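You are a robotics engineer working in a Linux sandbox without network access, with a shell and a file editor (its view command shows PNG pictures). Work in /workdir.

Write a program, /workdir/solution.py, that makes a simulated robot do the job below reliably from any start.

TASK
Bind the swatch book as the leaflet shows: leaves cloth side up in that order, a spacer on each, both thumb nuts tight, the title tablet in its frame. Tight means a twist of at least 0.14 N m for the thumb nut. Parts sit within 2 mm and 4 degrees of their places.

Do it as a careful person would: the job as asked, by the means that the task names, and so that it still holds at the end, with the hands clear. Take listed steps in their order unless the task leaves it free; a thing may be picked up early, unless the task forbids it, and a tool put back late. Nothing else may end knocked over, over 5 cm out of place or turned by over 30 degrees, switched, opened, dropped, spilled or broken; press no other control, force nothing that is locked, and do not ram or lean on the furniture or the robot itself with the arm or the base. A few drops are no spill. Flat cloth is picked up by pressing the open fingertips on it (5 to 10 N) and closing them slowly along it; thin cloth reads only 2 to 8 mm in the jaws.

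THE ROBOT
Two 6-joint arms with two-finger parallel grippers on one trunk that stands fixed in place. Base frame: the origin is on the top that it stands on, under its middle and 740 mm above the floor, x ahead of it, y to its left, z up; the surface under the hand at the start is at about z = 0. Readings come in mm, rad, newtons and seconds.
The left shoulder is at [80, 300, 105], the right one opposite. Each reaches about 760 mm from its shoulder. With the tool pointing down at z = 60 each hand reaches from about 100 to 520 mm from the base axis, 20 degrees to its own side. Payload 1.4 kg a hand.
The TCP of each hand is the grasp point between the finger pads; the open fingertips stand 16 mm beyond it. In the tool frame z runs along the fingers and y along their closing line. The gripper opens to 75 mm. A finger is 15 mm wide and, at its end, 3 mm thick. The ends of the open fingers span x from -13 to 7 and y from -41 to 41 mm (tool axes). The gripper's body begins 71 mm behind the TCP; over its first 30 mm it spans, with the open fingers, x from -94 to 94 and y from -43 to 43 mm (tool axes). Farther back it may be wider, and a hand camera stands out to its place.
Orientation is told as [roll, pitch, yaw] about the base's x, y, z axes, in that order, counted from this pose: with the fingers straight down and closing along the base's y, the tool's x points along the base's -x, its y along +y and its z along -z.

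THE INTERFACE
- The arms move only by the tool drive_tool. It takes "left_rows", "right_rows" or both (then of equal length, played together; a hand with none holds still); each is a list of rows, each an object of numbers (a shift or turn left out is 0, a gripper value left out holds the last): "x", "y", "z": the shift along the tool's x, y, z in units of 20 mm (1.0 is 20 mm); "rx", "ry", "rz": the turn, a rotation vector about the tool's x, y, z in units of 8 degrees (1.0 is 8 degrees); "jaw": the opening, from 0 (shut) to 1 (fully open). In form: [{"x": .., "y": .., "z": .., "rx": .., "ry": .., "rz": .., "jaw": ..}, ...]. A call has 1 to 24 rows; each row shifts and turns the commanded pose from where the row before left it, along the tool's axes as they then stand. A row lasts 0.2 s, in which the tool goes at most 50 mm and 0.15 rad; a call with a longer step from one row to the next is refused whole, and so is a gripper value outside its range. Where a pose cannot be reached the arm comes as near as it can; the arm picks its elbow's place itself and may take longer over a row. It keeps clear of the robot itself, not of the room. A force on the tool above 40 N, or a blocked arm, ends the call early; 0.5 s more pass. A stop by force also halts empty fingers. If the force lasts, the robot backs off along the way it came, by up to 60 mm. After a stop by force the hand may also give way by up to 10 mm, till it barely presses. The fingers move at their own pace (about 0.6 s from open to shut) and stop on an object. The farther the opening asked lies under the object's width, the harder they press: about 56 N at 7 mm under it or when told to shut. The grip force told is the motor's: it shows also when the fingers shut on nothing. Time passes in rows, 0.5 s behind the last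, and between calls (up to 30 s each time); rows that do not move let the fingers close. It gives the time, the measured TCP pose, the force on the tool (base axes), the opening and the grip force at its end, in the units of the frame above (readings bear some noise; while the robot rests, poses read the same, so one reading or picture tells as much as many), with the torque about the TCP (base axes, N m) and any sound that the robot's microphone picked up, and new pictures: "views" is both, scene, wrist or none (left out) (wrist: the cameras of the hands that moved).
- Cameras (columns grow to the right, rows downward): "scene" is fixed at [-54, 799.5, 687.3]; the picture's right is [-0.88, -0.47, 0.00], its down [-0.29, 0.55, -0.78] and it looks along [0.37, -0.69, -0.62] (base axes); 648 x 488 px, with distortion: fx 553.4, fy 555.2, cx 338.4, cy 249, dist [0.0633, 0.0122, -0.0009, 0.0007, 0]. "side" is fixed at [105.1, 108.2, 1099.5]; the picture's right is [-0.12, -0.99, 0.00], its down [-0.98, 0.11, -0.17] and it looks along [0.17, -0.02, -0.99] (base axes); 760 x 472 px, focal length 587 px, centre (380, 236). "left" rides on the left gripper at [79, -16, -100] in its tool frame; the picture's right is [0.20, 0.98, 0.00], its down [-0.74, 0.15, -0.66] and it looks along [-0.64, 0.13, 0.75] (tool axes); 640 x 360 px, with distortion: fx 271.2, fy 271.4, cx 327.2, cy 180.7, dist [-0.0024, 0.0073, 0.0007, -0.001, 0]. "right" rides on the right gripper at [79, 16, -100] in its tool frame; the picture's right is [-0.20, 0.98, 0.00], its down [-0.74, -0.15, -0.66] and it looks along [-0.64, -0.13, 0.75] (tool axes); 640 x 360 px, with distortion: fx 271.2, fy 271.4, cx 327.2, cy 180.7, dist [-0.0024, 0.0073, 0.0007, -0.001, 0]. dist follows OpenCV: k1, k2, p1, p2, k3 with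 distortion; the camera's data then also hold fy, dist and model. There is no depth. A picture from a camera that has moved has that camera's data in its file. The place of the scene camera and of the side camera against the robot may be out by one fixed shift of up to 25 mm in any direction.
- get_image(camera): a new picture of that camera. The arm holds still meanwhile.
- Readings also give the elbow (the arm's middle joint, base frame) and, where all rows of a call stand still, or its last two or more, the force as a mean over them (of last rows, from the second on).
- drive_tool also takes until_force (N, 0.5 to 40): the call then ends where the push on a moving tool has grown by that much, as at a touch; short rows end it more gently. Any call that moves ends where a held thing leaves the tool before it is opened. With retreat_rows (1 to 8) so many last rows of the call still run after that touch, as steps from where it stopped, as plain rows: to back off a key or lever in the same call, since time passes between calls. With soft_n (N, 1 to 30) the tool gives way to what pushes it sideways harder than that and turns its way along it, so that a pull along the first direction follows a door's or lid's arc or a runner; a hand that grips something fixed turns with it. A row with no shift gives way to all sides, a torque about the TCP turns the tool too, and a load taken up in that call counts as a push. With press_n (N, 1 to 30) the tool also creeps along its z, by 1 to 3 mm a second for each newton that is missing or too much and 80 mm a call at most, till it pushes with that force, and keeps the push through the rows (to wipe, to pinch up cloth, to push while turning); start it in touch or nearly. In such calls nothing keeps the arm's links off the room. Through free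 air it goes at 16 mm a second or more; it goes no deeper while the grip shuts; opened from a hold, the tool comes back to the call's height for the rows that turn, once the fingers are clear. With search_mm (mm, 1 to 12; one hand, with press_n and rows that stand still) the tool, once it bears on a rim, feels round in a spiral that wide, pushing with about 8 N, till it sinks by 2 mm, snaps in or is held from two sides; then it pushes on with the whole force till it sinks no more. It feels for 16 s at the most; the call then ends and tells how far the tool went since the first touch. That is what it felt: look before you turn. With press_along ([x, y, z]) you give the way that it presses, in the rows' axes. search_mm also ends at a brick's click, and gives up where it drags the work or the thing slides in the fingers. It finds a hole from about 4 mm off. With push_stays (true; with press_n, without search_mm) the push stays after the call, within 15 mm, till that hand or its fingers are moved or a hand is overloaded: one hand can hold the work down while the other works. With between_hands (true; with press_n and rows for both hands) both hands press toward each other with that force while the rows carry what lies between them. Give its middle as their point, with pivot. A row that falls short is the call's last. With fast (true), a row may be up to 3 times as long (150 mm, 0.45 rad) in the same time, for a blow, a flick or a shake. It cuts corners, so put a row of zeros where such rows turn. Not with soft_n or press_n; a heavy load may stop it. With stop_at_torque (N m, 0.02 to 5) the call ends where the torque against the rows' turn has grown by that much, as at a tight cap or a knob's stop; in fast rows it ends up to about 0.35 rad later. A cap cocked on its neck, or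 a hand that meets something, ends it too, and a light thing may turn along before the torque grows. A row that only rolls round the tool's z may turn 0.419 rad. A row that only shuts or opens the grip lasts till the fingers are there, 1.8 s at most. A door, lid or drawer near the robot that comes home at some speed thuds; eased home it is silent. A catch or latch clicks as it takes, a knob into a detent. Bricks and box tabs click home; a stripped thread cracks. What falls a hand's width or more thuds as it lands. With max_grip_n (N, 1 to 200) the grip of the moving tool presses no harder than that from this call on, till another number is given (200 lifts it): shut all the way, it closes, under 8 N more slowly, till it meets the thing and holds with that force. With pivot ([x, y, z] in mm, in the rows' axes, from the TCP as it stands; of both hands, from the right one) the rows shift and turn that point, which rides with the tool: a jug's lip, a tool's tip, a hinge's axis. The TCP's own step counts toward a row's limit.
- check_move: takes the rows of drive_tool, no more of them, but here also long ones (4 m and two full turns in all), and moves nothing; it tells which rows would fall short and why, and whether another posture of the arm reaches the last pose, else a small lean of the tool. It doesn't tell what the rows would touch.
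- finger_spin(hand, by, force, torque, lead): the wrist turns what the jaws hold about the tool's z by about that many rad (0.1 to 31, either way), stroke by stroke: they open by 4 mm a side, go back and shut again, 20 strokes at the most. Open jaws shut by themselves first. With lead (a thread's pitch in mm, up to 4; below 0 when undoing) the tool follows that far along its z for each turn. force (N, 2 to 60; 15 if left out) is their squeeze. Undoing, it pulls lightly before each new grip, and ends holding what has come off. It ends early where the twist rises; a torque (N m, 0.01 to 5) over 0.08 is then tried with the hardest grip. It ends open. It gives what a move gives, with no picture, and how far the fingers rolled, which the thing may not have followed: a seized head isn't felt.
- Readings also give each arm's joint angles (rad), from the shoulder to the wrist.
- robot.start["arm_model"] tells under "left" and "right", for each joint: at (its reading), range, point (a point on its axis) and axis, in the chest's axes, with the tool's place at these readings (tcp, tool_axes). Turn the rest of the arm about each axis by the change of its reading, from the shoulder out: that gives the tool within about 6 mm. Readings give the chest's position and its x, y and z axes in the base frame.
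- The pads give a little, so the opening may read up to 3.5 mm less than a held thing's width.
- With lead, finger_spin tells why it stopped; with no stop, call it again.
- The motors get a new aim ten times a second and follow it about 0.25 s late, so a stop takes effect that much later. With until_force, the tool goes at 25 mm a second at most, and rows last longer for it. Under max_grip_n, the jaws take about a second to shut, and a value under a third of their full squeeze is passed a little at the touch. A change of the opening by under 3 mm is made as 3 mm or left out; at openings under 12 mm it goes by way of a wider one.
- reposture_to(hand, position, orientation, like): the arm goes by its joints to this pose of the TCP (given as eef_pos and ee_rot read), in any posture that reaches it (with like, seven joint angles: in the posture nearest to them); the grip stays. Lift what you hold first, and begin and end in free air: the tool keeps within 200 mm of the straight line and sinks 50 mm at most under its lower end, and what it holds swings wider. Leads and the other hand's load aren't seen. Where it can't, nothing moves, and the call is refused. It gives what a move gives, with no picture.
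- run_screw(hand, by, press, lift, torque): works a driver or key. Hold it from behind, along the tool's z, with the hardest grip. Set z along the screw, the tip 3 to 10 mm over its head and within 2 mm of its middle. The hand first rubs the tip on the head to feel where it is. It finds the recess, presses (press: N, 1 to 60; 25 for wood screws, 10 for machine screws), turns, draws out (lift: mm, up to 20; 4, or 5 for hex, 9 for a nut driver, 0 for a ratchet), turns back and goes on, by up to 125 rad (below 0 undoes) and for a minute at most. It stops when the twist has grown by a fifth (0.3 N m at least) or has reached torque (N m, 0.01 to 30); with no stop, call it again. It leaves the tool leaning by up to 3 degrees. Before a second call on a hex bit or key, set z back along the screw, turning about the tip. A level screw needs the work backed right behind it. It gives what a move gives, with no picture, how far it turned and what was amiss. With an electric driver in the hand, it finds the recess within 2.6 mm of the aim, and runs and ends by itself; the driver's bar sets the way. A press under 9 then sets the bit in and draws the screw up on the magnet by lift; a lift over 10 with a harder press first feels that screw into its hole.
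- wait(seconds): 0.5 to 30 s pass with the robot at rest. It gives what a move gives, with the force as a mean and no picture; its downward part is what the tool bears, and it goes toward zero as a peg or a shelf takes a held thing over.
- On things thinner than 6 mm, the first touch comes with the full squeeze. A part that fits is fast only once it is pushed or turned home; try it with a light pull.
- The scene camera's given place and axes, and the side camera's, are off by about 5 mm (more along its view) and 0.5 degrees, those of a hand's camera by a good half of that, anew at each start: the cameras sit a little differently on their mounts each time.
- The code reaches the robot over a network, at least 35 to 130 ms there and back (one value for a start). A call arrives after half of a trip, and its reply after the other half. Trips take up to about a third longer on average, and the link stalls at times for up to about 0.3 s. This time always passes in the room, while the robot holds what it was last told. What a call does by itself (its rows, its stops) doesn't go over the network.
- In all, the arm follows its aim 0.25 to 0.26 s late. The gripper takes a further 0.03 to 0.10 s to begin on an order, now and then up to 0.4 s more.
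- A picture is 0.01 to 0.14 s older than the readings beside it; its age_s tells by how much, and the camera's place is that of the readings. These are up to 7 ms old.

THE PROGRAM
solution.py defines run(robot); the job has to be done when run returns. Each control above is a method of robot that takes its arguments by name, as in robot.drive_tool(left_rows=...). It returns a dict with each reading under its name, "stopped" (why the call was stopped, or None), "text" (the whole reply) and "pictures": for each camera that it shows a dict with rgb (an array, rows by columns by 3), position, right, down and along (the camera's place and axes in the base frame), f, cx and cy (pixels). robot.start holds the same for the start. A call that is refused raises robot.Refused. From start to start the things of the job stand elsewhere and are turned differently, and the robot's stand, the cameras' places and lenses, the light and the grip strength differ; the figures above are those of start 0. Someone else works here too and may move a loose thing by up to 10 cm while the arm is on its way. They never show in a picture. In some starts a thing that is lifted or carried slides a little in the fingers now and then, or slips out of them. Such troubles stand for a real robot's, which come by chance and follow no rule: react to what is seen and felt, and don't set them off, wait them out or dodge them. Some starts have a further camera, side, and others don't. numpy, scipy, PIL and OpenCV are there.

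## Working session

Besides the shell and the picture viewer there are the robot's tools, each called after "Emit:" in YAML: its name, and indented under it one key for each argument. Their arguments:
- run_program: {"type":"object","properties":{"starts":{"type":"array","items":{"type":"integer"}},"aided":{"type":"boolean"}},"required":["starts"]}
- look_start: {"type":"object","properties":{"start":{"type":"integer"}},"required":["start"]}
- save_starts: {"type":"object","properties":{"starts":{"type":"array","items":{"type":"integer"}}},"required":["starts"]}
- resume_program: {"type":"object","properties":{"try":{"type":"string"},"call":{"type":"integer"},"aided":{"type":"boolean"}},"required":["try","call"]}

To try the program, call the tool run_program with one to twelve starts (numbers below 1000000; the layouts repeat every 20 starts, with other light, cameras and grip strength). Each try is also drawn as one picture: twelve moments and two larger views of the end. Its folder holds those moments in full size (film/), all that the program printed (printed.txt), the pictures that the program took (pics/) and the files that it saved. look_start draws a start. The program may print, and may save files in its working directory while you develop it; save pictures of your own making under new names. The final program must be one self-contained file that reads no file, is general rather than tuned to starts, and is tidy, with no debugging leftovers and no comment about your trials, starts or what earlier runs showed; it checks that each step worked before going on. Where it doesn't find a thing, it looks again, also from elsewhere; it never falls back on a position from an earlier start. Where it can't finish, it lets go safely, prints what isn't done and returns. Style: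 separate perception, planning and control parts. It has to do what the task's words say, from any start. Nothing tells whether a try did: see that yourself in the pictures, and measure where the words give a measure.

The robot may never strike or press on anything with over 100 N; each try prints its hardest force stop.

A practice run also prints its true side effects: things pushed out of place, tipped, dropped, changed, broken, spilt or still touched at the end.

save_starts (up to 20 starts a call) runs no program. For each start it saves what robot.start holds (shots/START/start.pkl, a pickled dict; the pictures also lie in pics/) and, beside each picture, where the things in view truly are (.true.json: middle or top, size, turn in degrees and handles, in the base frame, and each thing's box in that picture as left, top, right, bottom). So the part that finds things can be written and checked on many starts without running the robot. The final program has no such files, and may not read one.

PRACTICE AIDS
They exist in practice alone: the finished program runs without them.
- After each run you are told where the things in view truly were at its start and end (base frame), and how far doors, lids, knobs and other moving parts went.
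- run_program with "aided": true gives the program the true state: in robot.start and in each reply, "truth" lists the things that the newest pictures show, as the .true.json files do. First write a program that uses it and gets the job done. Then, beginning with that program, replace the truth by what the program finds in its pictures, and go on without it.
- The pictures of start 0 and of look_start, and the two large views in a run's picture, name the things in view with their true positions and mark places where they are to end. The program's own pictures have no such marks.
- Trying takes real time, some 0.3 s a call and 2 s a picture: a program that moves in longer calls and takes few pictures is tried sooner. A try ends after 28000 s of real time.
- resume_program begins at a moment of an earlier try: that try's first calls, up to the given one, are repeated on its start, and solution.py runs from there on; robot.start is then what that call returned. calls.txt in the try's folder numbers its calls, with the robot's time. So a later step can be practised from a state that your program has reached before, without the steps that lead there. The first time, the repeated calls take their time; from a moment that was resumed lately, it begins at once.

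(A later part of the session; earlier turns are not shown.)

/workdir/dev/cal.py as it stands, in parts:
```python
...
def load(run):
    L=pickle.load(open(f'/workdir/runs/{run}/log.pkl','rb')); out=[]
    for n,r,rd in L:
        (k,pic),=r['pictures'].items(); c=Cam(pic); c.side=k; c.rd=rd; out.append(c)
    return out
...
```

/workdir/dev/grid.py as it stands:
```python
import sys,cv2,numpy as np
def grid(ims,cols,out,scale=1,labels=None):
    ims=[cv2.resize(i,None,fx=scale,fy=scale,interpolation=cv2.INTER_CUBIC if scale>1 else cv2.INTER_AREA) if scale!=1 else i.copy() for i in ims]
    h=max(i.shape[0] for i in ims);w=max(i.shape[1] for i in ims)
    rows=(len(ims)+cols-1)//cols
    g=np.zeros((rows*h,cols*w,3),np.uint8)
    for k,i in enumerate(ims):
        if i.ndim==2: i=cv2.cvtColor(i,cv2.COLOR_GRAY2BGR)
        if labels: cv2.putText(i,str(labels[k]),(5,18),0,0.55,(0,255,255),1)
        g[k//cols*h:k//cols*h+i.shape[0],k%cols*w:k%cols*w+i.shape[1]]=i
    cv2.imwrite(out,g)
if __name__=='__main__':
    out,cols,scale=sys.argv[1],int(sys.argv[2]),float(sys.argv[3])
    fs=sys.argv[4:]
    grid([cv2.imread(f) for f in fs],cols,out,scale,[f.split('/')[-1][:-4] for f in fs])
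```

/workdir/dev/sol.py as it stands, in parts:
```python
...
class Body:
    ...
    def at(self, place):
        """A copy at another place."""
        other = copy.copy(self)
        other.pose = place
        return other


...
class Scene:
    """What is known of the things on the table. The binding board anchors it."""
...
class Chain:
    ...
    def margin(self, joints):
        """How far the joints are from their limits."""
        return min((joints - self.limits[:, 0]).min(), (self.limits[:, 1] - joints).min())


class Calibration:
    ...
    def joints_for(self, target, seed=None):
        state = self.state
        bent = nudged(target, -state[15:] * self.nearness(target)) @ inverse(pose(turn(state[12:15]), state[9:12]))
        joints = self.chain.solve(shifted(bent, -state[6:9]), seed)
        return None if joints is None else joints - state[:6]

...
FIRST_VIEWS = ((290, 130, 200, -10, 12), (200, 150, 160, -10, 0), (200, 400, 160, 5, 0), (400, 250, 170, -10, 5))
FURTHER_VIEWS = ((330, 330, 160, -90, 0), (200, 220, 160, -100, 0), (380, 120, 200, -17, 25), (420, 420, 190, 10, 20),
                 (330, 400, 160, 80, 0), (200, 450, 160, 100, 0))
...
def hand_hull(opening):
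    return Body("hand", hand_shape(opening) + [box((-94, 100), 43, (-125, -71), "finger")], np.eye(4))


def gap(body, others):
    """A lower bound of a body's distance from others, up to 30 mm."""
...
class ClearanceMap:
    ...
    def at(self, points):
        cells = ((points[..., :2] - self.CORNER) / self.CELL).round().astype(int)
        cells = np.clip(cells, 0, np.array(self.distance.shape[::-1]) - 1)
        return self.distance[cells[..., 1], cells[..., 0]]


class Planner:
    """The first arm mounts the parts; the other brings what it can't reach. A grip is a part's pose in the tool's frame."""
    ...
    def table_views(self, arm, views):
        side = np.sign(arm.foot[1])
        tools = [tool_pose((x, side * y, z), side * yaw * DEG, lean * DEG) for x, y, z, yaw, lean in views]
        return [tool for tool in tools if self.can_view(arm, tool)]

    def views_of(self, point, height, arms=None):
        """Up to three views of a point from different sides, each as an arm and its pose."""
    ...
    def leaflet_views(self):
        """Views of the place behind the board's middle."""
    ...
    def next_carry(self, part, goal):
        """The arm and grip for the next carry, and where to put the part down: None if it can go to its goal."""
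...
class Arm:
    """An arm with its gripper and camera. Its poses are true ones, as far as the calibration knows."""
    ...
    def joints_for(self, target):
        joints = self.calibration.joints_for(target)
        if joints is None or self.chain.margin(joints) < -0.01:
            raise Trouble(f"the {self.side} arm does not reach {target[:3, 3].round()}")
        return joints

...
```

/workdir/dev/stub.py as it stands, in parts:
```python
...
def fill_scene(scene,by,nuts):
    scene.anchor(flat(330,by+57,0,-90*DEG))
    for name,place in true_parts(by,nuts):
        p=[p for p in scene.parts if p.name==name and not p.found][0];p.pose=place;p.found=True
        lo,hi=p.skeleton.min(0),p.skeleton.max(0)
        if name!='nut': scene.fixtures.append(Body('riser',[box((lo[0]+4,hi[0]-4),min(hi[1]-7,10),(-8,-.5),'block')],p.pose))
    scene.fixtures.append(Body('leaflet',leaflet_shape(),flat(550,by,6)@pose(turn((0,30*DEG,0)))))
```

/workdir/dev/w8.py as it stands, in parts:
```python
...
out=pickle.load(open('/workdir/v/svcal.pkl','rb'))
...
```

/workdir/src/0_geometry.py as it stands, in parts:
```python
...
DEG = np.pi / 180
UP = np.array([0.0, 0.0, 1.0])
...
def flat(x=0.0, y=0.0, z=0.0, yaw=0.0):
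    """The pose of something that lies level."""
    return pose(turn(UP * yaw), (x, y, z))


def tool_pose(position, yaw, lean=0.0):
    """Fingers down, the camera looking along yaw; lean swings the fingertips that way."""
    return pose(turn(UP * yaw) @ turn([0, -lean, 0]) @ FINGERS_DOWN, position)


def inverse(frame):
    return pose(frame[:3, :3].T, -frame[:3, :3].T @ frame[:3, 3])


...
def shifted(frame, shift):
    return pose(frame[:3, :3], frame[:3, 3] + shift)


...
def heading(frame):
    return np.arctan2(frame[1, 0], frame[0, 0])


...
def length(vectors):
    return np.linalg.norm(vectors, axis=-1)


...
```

```bash
cd /workdir && for f in dev/logproxy.py dev/stub.py dev/util.py dev/sv.py dev/w7.py dev/u4.py dev/x6.py dev/x8.py build.py; do echo "#### $f"; cat $f; done; ls runs runs/020*
```

```text
#### dev/logproxy.py
import pickle as _pk, time as _time, traceback as _tb, sys as _sys
np.set_printoptions(precision=2,suppress=True,linewidth=220)
_LOG=dict(n=0,save=True,data=[])
class Proxy:
    def __init__(s,robot,n=0): s._r=robot; s.start=robot.start; _LOG['n']=n; s.Refused=robot.Refused
    @property
    def n(s): return _LOG['n']
    def __getattr__(s,k):
        f=getattr(s._r,k)
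        def call(**kw):
            _LOG['n']+=1; r=f(**kw)
            if r.get('stopped'): print('   STOPPED',s.n,k,r['stopped'])
            if k=='finger_spin': print('   SPIN',s.n,kw,r['text'])
            if 'sound' in r.get('text','') and k!='finger_spin': print('   SOUND',s.n,[l for l in r['text'].split('\n') if 'sound' in l])
            if r.get('truth'): _LOG['truth']=r['truth']
            _LOG['last']=r
            if k=='get_image': _LOG['k']=_LOG.get('k',-1)+1
            return r
        return call
def overlay(pic,bodies,scene=None,k=2,gamma=0.7):
    im=np.clip((pic.rgb[...,::-1]/255)**gamma*255,0,255).astype(np.uint8)
    im=cv2.resize(im,None,fx=k,fy=k,interpolation=cv2.INTER_CUBIC)
    o=Outline([pic],bodies,scene or bodies)
    if len(o.points):
        off,f=o.matches(2.0)
        for p,a,b in zip(o.pixels,off,f):
            cv2.circle(im,tuple(np.round(((p+.5)*k-.5)*16).astype(int)),16,(0,255,0) if b and abs(a)<1 else (0,255,255) if b else (0,0,255),-1,cv2.LINE_AA,4)
    return im
def tw(a,b): return twist_between(a,b)*[1,1,1,57.3,57.3,57.3]
def pz(p): return np.r_[p[:3,3],Rotation.from_matrix(p[:3,:3]).as_euler('xyz',degrees=True)].round(1)
def truth_of(body):
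    T=_LOG.get('truth') or []
    T=T.get('things',T) if isinstance(T,dict) else T
    mid=carry(body.pose,body.middle) if hasattr(body,'middle') else body.position
    T=[t for t in T if body.name.split()[0] in t['name'] and 'centre' in t]
    if not T: return ''
    t=min(T,key=lambda t:length(np.array(t['centre'])-mid));return 'mid %s TRUE %s yaw %s tilt %s'%(mid.round(1),t['centre'],t['yaw'],t['tilt'])
def _wrap(cls,name,after):
    f=getattr(cls,name)
    def g(self,*a,**k): return after(f,self,*a,**k)
    setattr(cls,name,g)
def _look(f,self,arm,*a,**k):
    before=arm.pose;g=arm.grip;t=_time.process_time();pic=f(self,arm,*a,**k);t=_time.process_time()-t
    fit=pic.fit;n=sum(fit.count.values());sup=sum(fit.count[b]*fit.support[b] for b in fit.count)/max(n,1)
    print('  look',_LOG['n'],arm.side,'tool',pz(arm.pose)[:3],'innov',tw(before,arm.pose),'n',n,'sup %.2f'%sup,'t%.1f'%t,'F',arm.reply.get(arm.side+'_contact_force'))
    if arm.load: print('      load',arm.load.name,'sup %.2f'%arm.load.support,pz(arm.load.pose),'dgrip',tw(g,arm.grip),truth_of(arm.load))
    if _LOG['save']:
        cv2.imwrite('o%03d.jpg'%_LOG['n'],overlay(pic,self.bodies),[1,80])
        _LOG['data'].append(dict(n=_LOG['n'],k=_LOG['k'],side=arm.side,pose=pic.pose,mount=arm.mount,opening=arm.opening,bodies=[(b.name,b.pose,b.held) for b in self.bodies]))
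    return pic
_wrap(Scene,'look',_look)
def _measure(f,self,pic,body,*a,**k):
    b=body.pose;r=f(self,pic,body,*a,**k);print('      measure',body.name,'sup %.2f'%body.support,pz(body.pose),'d',tw(b,body.pose),truth_of(body));return r
_wrap(Scene,'measure',_measure)
def _jaws(f,self,*a,**k):
    r=f(self,*a,**k)
    if a[0]==0: print('      jaws',_LOG['n'],self.opening,self.reply[self.side+'_grasp_force'])
    return r
_wrap(Arm,'set_jaws',_jaws)
def _ease(f,self,place,*a,**k):
    d=self.drive
    def drive(rows,**o):
        r=d(rows,**o);print('        ease',_LOG['n'],len(rows),tw(place,self.load.pose),self.reply[self.side+'_contact_force']);return r
    self.drive=drive;print('        ease start',tw(place,self.load.pose))
    try: return f(self,place,*a,**k)
    finally: del self.drive
_wrap(Arm,'ease_down',_ease)
for _n in ('pick','put_down','thread','screw','seat'):
    if hasattr(Handling,_n):
        def _step(f,self,arm,*a,_n=_n,**k):
            print(_LOG['n'],'==',_n,arm.side,(arm.load or a[0]).name,'t',arm.reply['t']);return f(self,arm,*a,**k)
        _wrap(Handling,_n,_step)
def save_state(obj,arms,tag=''):
    keep=[(a.robot,a.reply) for a in arms]
    for a in arms: a.robot=None;a.reply={k:v for k,v in a.reply.items() if k not in('pictures',)}
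    _pk.dump((_LOG['n'],obj),open('state_%03d.pkl'%_LOG['n'],'wb'))
    for a,(r,p) in zip(arms,keep): a.robot=r;a.reply=p
    _pk.dump(_LOG['data'],open('data.pkl','wb'))
import types as _ty
_m=_sys.modules['sol']=_ty.ModuleType('sol')
for _k,_v in list(globals().items()):
    if isinstance(_v,type) and _v.__module__==__name__: _v.__module__='sol';setattr(_m,_k,_v)
def load_state(path): return _pk.load(open(path,'rb'))
def resume(robot,path):
    n,H=load_state(path);robot=Proxy(robot,n)
    for a in H.arms: a.robot=robot
    def fresh(b):
        if isinstance(b,Part): n=Part(b.kind,b.pose,b.cloth);b.__dict__={**n.__dict__,**b.__dict__,'shape':n.shape,'skeleton':n.skeleton}
        else: b.size=np.ptp(b.skeleton,axis=0).max()
    for b in H.scene.bodies+H.scene.fixtures: fresh(b)
    return robot,H
#### dev/stub.py
def true_parts(by,nuts):
    L=[(c+' leaf',flat(353,by+dy,14)) for c,dy in dict(yellow=215,purple=305,blue=395,red=-305,green=-395).items()]
    L+=[('front cover',flat(353,by-215,14))]+[('spacer',flat(255,by+dy,14,-90*DEG)) for dy in (160,270,380,-270,-380)]+[('tablet',flat(455,by+80,14,-90*DEG))]
    return L+[('nut',flat(x,y,z-7)) for x,y,z in nuts]
def fill_scene(scene,by,nuts):
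    scene.anchor(flat(330,by+57,0,-90*DEG))
    for name,place in true_parts(by,nuts):
        p=[p for p in scene.parts if p.name==name and not p.found][0];p.pose=place;p.found=True
        lo,hi=p.skeleton.min(0),p.skeleton.max(0)
        if name!='nut': scene.fixtures.append(Body('riser',[box((lo[0]+4,hi[0]-4),min(hi[1]-7,10),(-8,-.5),'block')],p.pose))
    scene.fixtures.append(Body('leaflet',leaflet_shape(),flat(550,by,6)@pose(turn((0,30*DEG,0)))))
#### dev/util.py
import sys; sys.path.insert(0,'/workdir/dev')
from sol import *
from grid import grid
import pickle, time
np.set_printoptions(precision=2,suppress=True,linewidth=200)
def read_pose(rd,s): return pose(Rotation.from_euler('xyz',rd[s+'_ee_rot']).as_matrix()@FINGERS_DOWN,rd[s+'_eef_pos'])
def data_pose(d):
    u,_,vt=np.linalg.svd(np.stack([d['right'],d['down'],d['along']],1));return pose(u@vt,d['position'])
def overlay(pic,bodies,scene=None,k=2,gamma=0.7):
    im=np.clip((pic.rgb[...,::-1]/255)**gamma*255,0,255).astype(np.uint8)
    im=cv2.resize(im,None,fx=k,fy=k,interpolation=cv2.INTER_CUBIC)
    cs,_=cv2.findContours(cv2.resize(pic.covered,None,fx=k,fy=k,interpolation=cv2.INTER_NEAREST),cv2.RETR_LIST,cv2.CHAIN_APPROX_NONE)
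    cv2.drawContours(im,cs,-1,(255,150,0),1)
    o=Outline([pic],bodies,scene or bodies)
    if len(o.points):
        off,f=o.matches(2.0)
        for p,a,b in zip(o.pixels,off,f):
            cv2.circle(im,tuple(np.round(((p+.5)*k-.5)*16).astype(int)),16 if k<3 else 24,(0,255,0) if b and abs(a)<1 else (0,255,255) if b else (0,0,255),-1,cv2.LINE_AA,4)
    return im
def scene_of(by):
    book=flat(330,by+57,0,-90*DEG)
    S=((1,1,.15),(.15,.15,.5))
    B=[Body('board',board_shape(),book),Body('back',back_cover_shape(),shifted(book,UP*6),((.4,.4,.05),(.05,.05,.2)))]
    for c,dy in dict(yellow=215,purple=305,blue=395,red=-305,green=-395).items(): B.append(Body(c,leaf_shape(c),flat(353,by+dy,14),S))
    B.append(Body('front',front_cover_shape(),flat(353,by-215,14),S))
    for dy in (160,270,380,-270,-380): B.append(Body('spacer',spacer_shape(),flat(255,by+dy,14,-90*DEG),S))
    B.append(Body('tablet',tablet_shape(),flat(455,by+80,14,-90*DEG),S))
    return B

import glob,json,os
def body_named(name,place,held=False):
    if name=='board': b=Body(name,board_shape(),place)
    elif name=='back cover': b=Body(name,back_cover_shape(),place,((0.3, 0.3, 0.05), (0.05, 0.05, 0.15)))
    elif name.endswith('leaf'): b=Part('leaf',place,name.split()[0])
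    else: b=Part(name,place)
    b.held=held;return b
def load_run(run,skip=0):
    D=pickle.load(open(f'/workdir/runs/{run}/data.pkl','rb'));fs=sorted(f for f in glob.glob(f'/workdir/runs/{run}/pics/*.png') if '/000_' not in f and f.endswith(('left.png','right.png')))
    for i,d in enumerate(D): d.setdefault('k',i)
    skip=1 if not os.path.exists(f'/workdir/runs/{run}/pics/000_scene.png') else 0
    for d in D: d['file']=fs[d['k']+skip]
    return {d['n']:d for d in D}
def raw(f):
    data=json.load(open(f[:-3]+'json'));data['rgb']=cv2.imread(f)[...,::-1];return data
def restore(d):
    pic=Picture(raw(d['file']),d['pose']);pic.cover(hand_model(round(d['opening'])).at(d['pose']@inverse(d['mount'])),3)
    sc=Scene();B=[body_named(*b) for b in d['bodies']];sc.board,sc.back_cover,sc.parts=B[0],B[1],B[2:]
    return pic,sc
#### dev/sv.py
from util import *
exec(open('/workdir/dev/stub.py').read())
STARTS=[3,10,12,5,7,9,11,14,1,26,37,58]
def load_survey(i,run='019'):
    st,log=pickle.load(open(f'/workdir/runs/{run}_start{i}/survey.pkl','rb'))
    T=st['truth'];T=T.get('things',T) if isinstance(T,dict) else T
    by=[t['centre'][1] for t in T if t['name']=='binding board'][0];nuts=sorted({tuple(t['centre']) for t in T if t['name']=='thumb nut'})
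    class R: start=st
    arms=[Arm(R,'left'),Arm(R,'right')]
    for a in arms:
        a.log=[l for l in log if l['side']==a.side];a.k=0
        def snap(a=a):
            l=a.log[a.k];a.k+=1;a.opening,a.joints=l['opening'],l['joints'];a.note_pose(camera_pose(l['data'])@inverse(a.told_mount));return l['data']
        a.snapshot=snap;a.set_jaws=lambda *x:None
        a.calibrate_mount()
    return arms,by,nuts
#### dev/w7.py
from sv import *
def job(i):
    arms,by,nuts=load_survey(i);sc=Scene();F=Finder(sc);out=[];TP=true_parts(by,nuts);t=time.time()
    ident=F.locate
    def identify(views,part,needed):
        F.note='';r=ident(views,part,needed);W=flat(330,by+57,0,-90*DEG)@inverse(sc.board.pose)
        if r is not None:
            c=carry(W@r,part.middle);d=min((c-carry(pl,part.middle) for n,pl in TP if n==part.name),key=length)
            out.append('%s:%.1f/%.2f%s'%(part.name[:3],length(d),F.score[0],(str(F.note[2:]) if part.kind=='nut' else '') if length(d)<3 and not V else ' ERR%s@%s %s\n'%(d.round(),c.round(),F.note)))
        else: out.append('(%s %.2f %s %s)'%(part.name[:3],F.score[0],F.note,carry(W,part.centre)[:2].round().astype(int)) if not F.score[1] else '.')
        return r
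    F.locate=identify;pics=[]
    for a in arms:
        ok=F.find_book(a);a.k-=1
        for k in range(9):
            if k not in VIEWS: a.k+=1;continue
            p=sc.look(a);f=p.fit;n=sum(f.count.values());pics.append(p)
            if V: out.append('|%d %d/%.2f'%(k,n,sum(f.count[b]*f.support[b] for b in f.count)/max(n,1)))
    W=sc.board.pose@inverse(flat(330,by+57,0,-90*DEG));sc.fixtures.append(Body('leaflet',leaflet_shape(),W@flat(550,by,6)@pose(turn((0,30*DEG,0)))))
    h=F.find_parts(pics);out.append('hints '+str([(carry(inverse(W),p)[:2].round().tolist(),round(s,2)) for p,s in h]))
    return ('%d t%.0f missing %s '%(i,time.time()-t,[p.name for p in sc.parts if not p.found])+' '.join(out)).replace('np.float64','')
VIEWS=eval(os.environ.get('VIEWS','(0,1,2,3,4)'));V=os.environ.get('V')
if __name__=='__main__':
    from multiprocessing import Pool
    for r in Pool(2).imap(job,[int(x) for x in sys.argv[1:]] or STARTS): print(r)
#### dev/u4.py
from util import *
import json,glob
exec(open('/workdir/dev/stub.py').read())
def layout(i):
    th={}
    for f in glob.glob(f'/workdir/shots/{i}/pics/*.true.json'):
        for t in json.load(open(f))['things']: th[(t['name'],tuple(t['centre']))]=t
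    return [k[1][1] for k in th if k[0]=='binding board'][0],[k[1] for k in th if k[0]=='thumb nut']
def desc(place,grip):
    T=place@inverse(grip);loc=inverse(grip)
    return 'st%d yaw%d lean%d'%(loc[0,3],np.arctan2(-T[0,1],T[1,1])/DEG,np.arcsin(-T[2,0])/DEG)
if __name__=='__main__':
  for i in map(int,sys.argv[1:]):
    class R: start=pickle.load(open(f'/workdir/shots/{i}/start.pkl','rb'))
    by,nuts=layout(i);sc=Scene();fill_scene(sc,by,nuts);P=Planner(sc,[Arm(R,'left'),Arm(R,'right')]);print(i,by,nuts)
    for p in sc.parts:
        goal=shifted(sc.back_cover.pose,UP*20)
        if p.kind=='tablet': goal=goal@flat(100,0,16)
        t=time.time();r=P.next_carry(p,goal);t=time.time()-t
        if r is None: print('   ',p.name,'NONE',round(t,1));continue
        a,g,s=r;print('   ',p.name,a.side,desc(p.pose,g),'' if s is None else ('->',s[:2,3],round(heading(s)/DEG)),round(t,1),end='')
        if s is not None:
            keep=p.pose;p.pose=s;r=P.next_carry(p,goal);p.pose=keep;print(' then',desc(s,r[1]),end='')
        print()
#### dev/x6.py
def _truth(word):
    T=_LOG.get('truth') or []
    T=T.get('things',T) if isinstance(T,dict) else T
    return [(t['centre'],t['yaw'],t['tilt']) for t in T if word in t['name'] and t['centre'][2]>30][:2]
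def tell(arm,tag):
    r=arm.reply;print('   ',tag,_LOG['n'],'t',r['t'],'j6 %.3f'%arm.joints[5],'tool',pz(arm.pose),'F',r['left_contact_force'],'T',r['left_ft_torque'],'w',r['left_gripper_width'],r['left_grasp_force'],r['stopped'])
def extra(arm): print([l for l in arm.reply['text'].split('\n') if not l.startswith(('left_','right_','chest','t:'))])
def search(arm,mm,n):
    arm.drive([STILL]*2,press_n=n,search_mm=mm);tell(arm,'search');extra(arm)
def seat(H,arm,cover):
    part=arm.load
    rim=H.aim(arm,cover,flat(FRAME_MIDDLE,0,7.2));print('cover truth',_truth('front'),'rim',pz(rim))
    arm.settle(shifted(rim,(1.8,1.0,1.5))@inverse(arm.grip),0.6,3);tell(arm,'near')
    search(arm,4,5)
    H.scene.look(arm);print(_truth('front'))
    H.let_go(arm,shifted(rim,UP*-3))
    for yaw in (0,50,-50):
        if yaw: arm.move(shifted(tool_pose(part.position,(-90+yaw)*DEG,10*DEG),UP*55))
        pic=H.scene.look(arm);H.scene.measure(pic,cover,PLAY);part.pose=cover.pose@flat(FRAME_MIDDLE,0,4.2);H.scene.measure(pic,part,IN_FRAME)
def screw(H,arm,cover,k,goal):
    nut=arm.load
    tips=H.aim(arm,cover,flat(POSTS[k],0,12,heading(goal)-heading(cover.pose)));print('tips',pz(tips))
    arm.settle(shifted(tips,(-2,1.5,1.5))@inverse(arm.grip),0.6,3);tell(arm,'near')
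    search(arm,5,5)
    H.scene.look(arm);print(_truth('nut'))
    axis=tips[:3,3]*(1,1,0)+UP*42.5
    for k in range(13):
        free=arm.roll((arm.joints[5]+1.97)*1.07,stop_at_torque=0.12);tell(arm,'stroke')
        if not free: break
        if arm.load: arm.forget_load()
        arm.set_jaws(30)
        arm.roll((arm.joints[5]-1.97)*1.07);tell(arm,'back')
        arm.settle(tool_at_tips(axis+(0,0,5),heading(arm.pose@pose(FINGERS_DOWN)),0),1.3,2)
        if k%4==0: pic=H.scene.look(arm);nut.pose=flat(*axis[:2],nut.position[2]);H.scene.measure(pic,nut,((0.3,0.3,3),(.1,.1,.01)))
        arm.set_jaws(0,20);tell(arm,'shut')
    if arm.load: arm.forget_load()
    if arm.joints[5]<-0.5:
        arm.set_jaws(30);arm.roll(-2);arm.settle(tool_at_tips(axis+(0,0,5),heading(arm.pose@pose(FINGERS_DOWN)),0),1.0,2)
    arm.set_jaws(0,200);tell(arm,'hard');H.scene.look(arm);print(_truth('nut'))
    for k in range(22):
        arm.drive([{'rz':0.015/(8*DEG)},STILL,STILL] if k<14 else [{'rz':0.05/(8*DEG)},STILL,STILL]);tell(arm,'ramp')
        if k%3==2: arm.snapshot();print(_truth('nut'),_truth('front'))
    arm.set_jaws(35);tell(arm,'open')
    arm.move(shifted(arm.pose, UP * 30), 15)
    H.scene.measure(H.scene.look(arm), nut, ((0.5, 0.5, 3), (.1, .1, 0.01)));print(_truth('nut'))
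def run(robot):
    robot,H=resume(robot,STATE);scene,P,arms=H.scene,H.planner,H.arms
    cover=[p for p in scene.parts if p.kind=='front cover'][0]
    for name in ('tablet','nut'):
      try:
        part=max([p for p in scene.parts if p.name==name and not p.fitted],key=lambda p:p.position[1])
        goal=cover.pose@(flat(POSTS[0],0,4.5) if name=='nut' else flat(FRAME_MIDDLE,0,4.2))
        arm,grip,spot=P.next_carry(part,goal)
        if name=='tablet': grip=inverse(tool_at_tips((0,0,2.6),0,0))
        H.pick(arm,part,grip)
        if name=='nut': screw(H,arm,cover,0,P.goal_for(part,goal,arm.grip))
        else: seat(H,arm,cover)
      except Exception: _tb.print_exc(file=_sys.stdout)
    save_state(H,arms)
#### dev/x8.py
import pickle as _pk
def run(robot):
    T=robot.start['truth'];T=T.get('things',T) if isinstance(T,dict) else T
    by=[t['centre'][1] for t in T if t['name']=='binding board'][0]
    start={k:v for k,v in robot.start.items() if k!='pictures'};start['pictures']={s:{k:v for k,v in robot.start['pictures'][s].items() if k!='rgb'} for s in('left','right')}
    log=[];arms=[Arm(robot,'left'),Arm(robot,'right')];H=Handling(None,None,arms)
    for arm,s in zip(arms,(1,-1)):
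        snap=arm.snapshot
        def logged(snap=snap,arm=arm):
            d=snap();log.append(dict(side=arm.side,data=d,opening=arm.opening,joints=arm.joints));return d
        arm.snapshot=logged
        arm.calibrate_mount()
        V=[(290,s*130,200,-s*10,12),(200,s*150,160,-s*10,0),(400,s*250,170,-s*10,5),(380,by+s*40,200,-s*8,29),(400,by+s*40,220,-s*8,45),(450,by+s*30,230,-s*5,60),(430,by+s*120,230,-s*20,60)]
        for x,y,z,yaw,lean in V:
            H.travel(arm,tool_pose((x,y,z),yaw*DEG,lean*DEG));arm.snapshot()
    _pk.dump((start,log),open('survey.pkl','wb'))
#### build.py
import glob,sys
src=''.join(open(f).read() for f in sorted(glob.glob('/workdir/src/[0-9]*.py')))
open('/workdir/dev/sol.py','w').write(src)
if len(sys.argv)>1:
    extra='' if sys.argv[1]=='final' else ''.join('\n\n'+open(f).read() for f in sys.argv[1:])
    open('/workdir/solution.py','w').write(src+extra)
runs:
002_start1
003_start0
004_start0
005_start0
005_start1
006_start10
006_start12
006_start3
007_start0
008_start0
009_start0
010_start0
011_start0
012_start0
012_start1
012_start2
013_start0
014_start0
015_start0
016_start0
017_start0
018_start0
019_start1
019_start10
019_start11
019_start12
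019_start14
019_start26
019_start3
019_start37
019_start5
019_start58
019_start7
019_start9
020_start0
020_start1
020_start3

runs/020_start0:
calls.txt
film
film.png
pics
printed.txt
solution.py

runs/020_start1:
calls.txt
film
film.png
pics
printed.txt
solution.py
survey.pkl

runs/020_start3:
calls.txt
film
film.png
pics
printed.txt
solution.py
survey.pkl
```

```bash
cd /workdir && cat > dev/u4.py <<'EOF'
from util import *
import json,glob
exec(open('/workdir/dev/stub.py').read())
def layout(i):
    th={}
    for f in glob.glob(f'/workdir/shots/{i}/pics/*.true.json'):
        for t in json.load(open(f))['things']: th[(t['name'],tuple(t['centre']))]=t
    return [k[1][1] for k in th if k[0]=='binding board'][0],[k[1] for k in th if k[0]=='thumb nut']
def desc(place,grip):
    T=place@inverse(grip);loc=inverse(grip)
    return 'st%d yaw%d lean%d'%(loc[0,3],np.arctan2(-T[0,1],T[1,1])/DEG,np.arcsin(-T[2,0])/DEG)
def job(i):
    class R: start=pickle.load(open(f'/workdir/shots/{i}/start.pkl','rb'))
    by,nuts=layout(i);sc=Scene();fill_scene(sc,by,nuts);P=Planner(sc,[Arm(R,'left'),Arm(R,'right')]);out=['%d %s %s'%(i,by,nuts)]
    out.append('views %s %s leaflet %d'%([len(P.table_views(a,FIRST_VIEWS)) for a in P.arms],[len(P.table_views(a,FURTHER_VIEWS)) for a in P.arms],len(P.leaflet_views())))
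    order=['red leaf','spacer','yellow leaf','spacer','green leaf','spacer','blue leaf','spacer','purple leaf','spacer','front cover','nut','nut','tablet'];h=4.5
    for name in order:
        p=min([p for p in sc.parts if p.name==name and not p.fitted],key=lambda p:length(p.centre-P.arms[0].foot))
        goal=shifted(sc.back_cover.pose,UP*h)
        if p.kind=='tablet': goal=goal@flat(100,0,0)
        s_='   %s [%d views]'%(name,len(P.views_of(p.centre,90)))
        for k in range(4):
            t=time.time()
            try: a,g,s=P.next_carry(p,goal)
            except Trouble as e: s_+=' NONE '+str(e);break
            t=time.time()-t
            if V or t>2 or k>1: s_+=' | %s %s %s t%.1f'%(a.side,desc(p.pose,g),'' if s is None else ('->',s[:2,3].round().tolist(),round(heading(s)/DEG)),t)
            else: s_+=' '+a.side[0]
            if s is None: break
            p.pose=s
        p.pose=goal;p.fitted=True;h+=p.thickness
        out.append(s_)
    return ('\n' if V else ';').join(out)
V=os.environ.get('V')
if __name__=='__main__':
    from multiprocessing import Pool
    for r in Pool(2).imap(job,[int(x) for x in sys.argv[1:]] or range(20)): print(r.replace('   ','').replace(' [3 views]',''))
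EOF
python build.py && cd dev && OMP_NUM_THREADS=1 timeout 550 python u4.py
```

```text
0 90.0 [(472.0, 90.0, 13.0), (391.0, 118.0, 13.0)];views [2, 2] [5, 5] leaflet 6;red leaf | right st120 yaw0 lean0 ('->', [236.0, 58.0], -70) t3.6 l;spacer l;yellow leaf l;spacer l;green leaf | right st120 yaw0 lean0 ('->', [236.0, 58.0], -70) t3.7 l;spacer l;blue leaf l;spacer l;purple leaf l;spacer r l;front cover l;nut l;nut l;tablet l
1 -10.0 [(405.0, 113.0, 13.0), (220.0, -100.0, 13.0)];views [2, 2] [5, 5] leaflet 6;red leaf r l;spacer l;yellow leaf l;spacer l;green leaf r l;spacer l;blue leaf l;spacer r l;purple leaf l;spacer r l;front cover r l;nut l;nut l;tablet l
2 90.0 [(272.0, 45.0, 13.0), (239.0, -64.0, 13.0)];views [2, 2] [5, 5] leaflet 6;red leaf r l;spacer l;yellow leaf l;spacer l;green leaf r l;spacer l;blue leaf l;spacer l;purple leaf l;spacer r l;front cover l;nut l;nut l;tablet l
3 40.0 [(467.0, 192.0, 13.0), (562.0, -287.0, 7.0)];views [2, 2] [5, 5] leaflet 6;red leaf | right st120 yaw0 lean0 ('->', [239.0, -2.0], -80) t2.1 l;spacer l;yellow leaf l;spacer l;green leaf | right st120 yaw0 lean0 ('->', [239.0, -2.0], -80) t2.1 l;spacer l;blue leaf l;spacer r l;purple leaf l;spacer r l;front cover l l;nut l;nut r l;tablet l
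4 40.0 [(381.0, -97.0, 13.0), (258.0, 68.0, 13.0)];views [2, 2] [5, 5] leaflet 6;red leaf r l;spacer l;yellow leaf l;spacer l;green leaf r l;spacer l;blue leaf l;spacer r l;purple leaf l;spacer r l;front cover r l;nut l;nut r l;tablet l
5 90.0 [(297.0, -57.0, 13.0), (210.0, 134.0, 13.0)];views [2, 2] [5, 5] leaflet 6;red leaf r l;spacer l;yellow leaf l;spacer l;green leaf r l;spacer l;blue leaf l;spacer l;purple leaf l;spacer r l;front cover l;nut l;nut l;tablet l
6 40.0 [(239.0, 44.0, 13.0), (442.0, 58.0, 13.0)];views [2, 2] [5, 5] leaflet 6;red leaf | right st30 yaw0 lean0 ('->', [218.0, -14.0], -50) t3.0 l;spacer l;yellow leaf l;spacer l;green leaf | right st30 yaw0 lean0 ('->', [218.0, -14.0], -50) t4.4 l;spacer l;blue leaf l;spacer r l;purple leaf l;spacer r l;front cover r l;nut l;nut l;tablet l
7 40.0 [(432.0, -48.0, 13.0), (227.0, 63.0, 13.0)];views [2, 2] [5, 5] leaflet 6;red leaf r l;spacer l;yellow leaf l;spacer l;green leaf r l;spacer l;blue leaf l;spacer r l;purple leaf l;spacer r l;front cover r l;nut l;nut r l;tablet l
8 90.0 [(250.0, 169.0, 13.0), (225.0, 81.0, 13.0)];views [2, 2] [5, 5] leaflet 6;red leaf r l;spacer l;yellow leaf l;spacer l;green leaf r l;spacer l;blue leaf l;spacer l;purple leaf l;spacer r l;front cover l;nut l;nut l;tablet l
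9 40.0 [(399.0, 41.0, 13.0), (408.0, -35.0, 13.0)];views [2, 2] [5, 5] leaflet 6;red leaf | right st120 yaw0 lean0 ('->', [239.0, -2.0], -80) t2.1 l;spacer l;yellow leaf l;spacer l;green leaf | right st120 yaw0 lean0 ('->', [239.0, -2.0], -80) t2.2 l;spacer l;blue leaf l;spacer r l;purple leaf l;spacer r l;front cover l l;nut l;nut r l;tablet l
10 40.0 [(197.0, -131.0, 8.0), (360.0, 198.0, 13.0)];views [2, 2] [5, 5] leaflet 6;red leaf r l;spacer l;yellow leaf l;spacer l;green leaf r l;spacer l;blue leaf l;spacer r l;purple leaf l;spacer r l;front cover l l;nut l;nut l l;tablet l
11 -10.0 [(361.0, -141.0, 13.0), (433.0, -1.0, 13.0)];views [2, 2] [5, 5] leaflet 6;red leaf | right st90 yaw0 lean0 ('->', [239.0, -40.0], -80) t2.1 l;spacer l;yellow leaf l;spacer l;green leaf | right st90 yaw0 lean0 ('->', [239.0, -40.0], -80) t2.1 l;spacer l;blue leaf l;spacer r l;purple leaf l;spacer r l;front cover | right st90 yaw0 lean0 ('->', [239.0, -50.0], -80) t2.4 l;nut l l;nut r l;tablet l
12 40.0 [(193.0, 126.0, 11.0), (435.0, -17.0, 13.0)];views [2, 2] [5, 5] leaflet 6;red leaf r l;spacer l;yellow leaf l;spacer l;green leaf r l;spacer l;blue leaf l;spacer r l;purple leaf l;spacer r l;front cover | right st60 yaw0 lean0 ('->', [226.0, -19.0], -60) t2.3 l;nut l;nut r l;tablet l
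13 40.0 [(325.0, -86.0, 13.0), (398.0, 198.0, 13.0)];views [2, 2] [5, 5] leaflet 6;red leaf | right st120 yaw0 lean0 ('->', [239.0, -2.0], -80) t2.1 l;spacer l;yellow leaf l;spacer l;green leaf | right st120 yaw0 lean0 ('->', [239.0, -2.0], -80) t2.1 l;spacer l;blue leaf l;spacer r l;purple leaf l;spacer r l;front cover l l;nut l;nut r l;tablet l
14 -10.0 [(317.0, 135.0, 13.0), (505.0, 96.0, 13.0)];views [2, 2] [5, 5] leaflet 6;red leaf | right st90 yaw0 lean0 ('->', [239.0, -40.0], -80) t2.1 l;spacer l;yellow leaf l;spacer l;green leaf | right st90 yaw0 lean0 ('->', [239.0, -40.0], -80) t2.1 l;spacer l;blue leaf l;spacer r l;purple leaf l;spacer r l;front cover | right st90 yaw0 lean0 ('->', [239.0, -50.0], -80) t2.4 l;nut l;nut l l;tablet l
15 90.0 [(385.0, 17.0, 13.0), (395.0, 171.0, 13.0)];views [2, 2] [5, 5] leaflet 6;red leaf | right st90 yaw0 lean0 ('->', [431.0, 72.0], -80) t2.7 l;spacer l;yellow leaf l;spacer l;green leaf | right st90 yaw0 lean0 ('->', [431.0, 72.0], -80) t2.7 l;spacer l;blue leaf l;spacer l;purple leaf l;spacer r l;front cover l;nut l;nut l;tablet l
16 40.0 [(499.0, -69.0, 13.0), (392.0, 25.0, 13.0)];views [2, 2] [5, 5] leaflet 6;red leaf | right st120 yaw0 lean0 ('->', [239.0, -2.0], -80) t2.1 l;spacer l;yellow leaf l;spacer l;green leaf | right st120 yaw0 lean0 ('->', [239.0, -2.0], -80) t2.1 l;spacer l;blue leaf l;spacer r l;purple leaf l;spacer r l;front cover l l;nut l;nut r l;tablet l
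17 40.0 [(272.0, 125.0, 13.0), (226.0, -124.0, 13.0)];views [2, 2] [5, 5] leaflet 6;red leaf r l;spacer l;yellow leaf l;spacer l;green leaf r l;spacer l;blue leaf l;spacer r l;purple leaf l;spacer r l;front cover l l;nut l;nut l;tablet l
18 40.0 [(453.0, -114.0, 13.0), (480.0, -38.0, 13.0)];views [2, 2] [5, 5] leaflet 6;red leaf | right st120 yaw0 lean0 ('->', [239.0, -2.0], -80) t2.1 l;spacer l;yellow leaf l;spacer l;green leaf | right st120 yaw0 lean0 ('->', [239.0, -2.0], -80) t2.1 l;spacer l;blue leaf l;spacer r l;purple leaf l;spacer r l;front cover l l;nut r l;nut r l;tablet l
19 -10.0 [(483.0, -85.0, 13.0), (388.0, 2.0, 13.0)];views [2, 2] [5, 5] leaflet 6;red leaf | right st90 yaw0 lean0 ('->', [239.0, -40.0], -80) t2.1 l;spacer l;yellow leaf l;spacer l;green leaf | right st90 yaw0 lean0 ('->', [239.0, -40.0], -80) t2.1 l;spacer l;blue leaf l;spacer r l;purple leaf l;spacer r l;front cover | right st90 yaw0 lean0 ('->', [239.0, -50.0], -80) t2.4 l;nut l;nut r l;tablet l
```

```bash
cd /workdir/dev && cat x7.py && cat > w10.py <<'EOF'
from util import *
exec(open('/workdir/dev/stub.py').read())
class R: start=pickle.load(open(f'/workdir/shots/0/start.pkl','rb'))
sc=Scene();P=Planner(sc,[Arm(R,'left'),Arm(R,'right')]);a=P.arms[0]
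print(a.chain.limits, a.chain.points)
for x,y,z,yaw,lean in FIRST_VIEWS+FURTHER_VIEWS:
    t=tool_pose((x,y,z),yaw*DEG,lean*DEG);j=a.calibration.joints_for(t)
    print((x,y,z,yaw,lean),j,None if j is None else round(a.chain.margin(j),3),gap(hand_hull(75).at(t),sc.fixtures))
EOF
OMP_NUM_THREADS=1 python w10.py
```

```text
import pickle as _pk
VIEWS=[(290,130,200,-10,12),(200,150,160,-10,0),(200,400,160,5,0),(300,400,200,5,12),(400,250,170,-10,5),(380,120,200,-17,29),(330,60,200,0,35),(330,330,160,-90,0),(330,200,160,75,0)]
def run(robot):
    start={k:v for k,v in robot.start.items() if k!='pictures'};start['pictures']={s:{k:v for k,v in robot.start['pictures'][s].items() if k!='rgb'} for s in('left','right')}
    log=[];arms=[Arm(robot,'left'),Arm(robot,'right')];H=Handling(None,None,arms)
    for arm,s in zip(arms,(1,-1)):
        snap=arm.snapshot
        def logged(snap=snap,arm=arm):
            d=snap();log.append(dict(side=arm.side,data=d,opening=arm.opening,joints=arm.joints));return d
        arm.snapshot=logged
        arm.calibrate_mount()
        for x,y,z,yaw,lean in VIEWS:
            H.travel(arm,tool_pose((x,s*y,z),s*yaw*DEG,lean*DEG));arm.snapshot()
    _pk.dump((start,log),open('survey.pkl','wb'))
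[[-2.58  3.02]
 [-1.54  2.06]
 [ 0.03  3.05]
 [-1.54  1.54]
 [ 0.03  3.11]
 [-2.06  2.06]] [[ 59.9 299.9  64.1]
 [ 79.9 299.7 105. ]
 [194.4 299.  342.9]
 [446.5 297.5 352.9]
 [483.4 297.2 277.6]
 [442.7 297.4 243.7]]
(290, 130, 200, -10, 12) [0.62 0.07 1.43 1.45 1.66 0.44] 0.088 30.0
(200, 150, 160, -10, 0) [ 0.71 -0.11  1.79  1.46  1.57  0.53] 0.075 30.0
(200, 400, 160, 5, 0) [-0.51 -0.22  1.88  1.48  1.57 -0.43] 0.055 30.0
(400, 250, 170, -10, 5) [ 0.15  0.4   1.15  1.5   1.57 -0.03] 0.032 30.0
(330, 330, 160, -90, 0) [ 0.05  0.    1.69  1.45  1.57 -1.52] 0.081 30.0
(200, 220, 160, -100, 0) [ 0.75 -0.34  1.96  1.51  1.57 -1.  ] 0.022 30.0
(380, 120, 200, -17, 25) [0.53 0.17 1.35 1.19 1.67 0.21] 0.343 30.0
(420, 420, 190, 10, 20) [-0.33  0.3   1.21  1.28  1.52 -0.14] 0.254 30.0
(330, 400, 160, 80, 0) [-0.48  0.16  1.51  1.47  1.57  0.92] 0.067 30.0
(200, 450, 160, 100, 0) [-0.97 -0.13  1.81  1.46  1.57  0.77] 0.071 30.0
```

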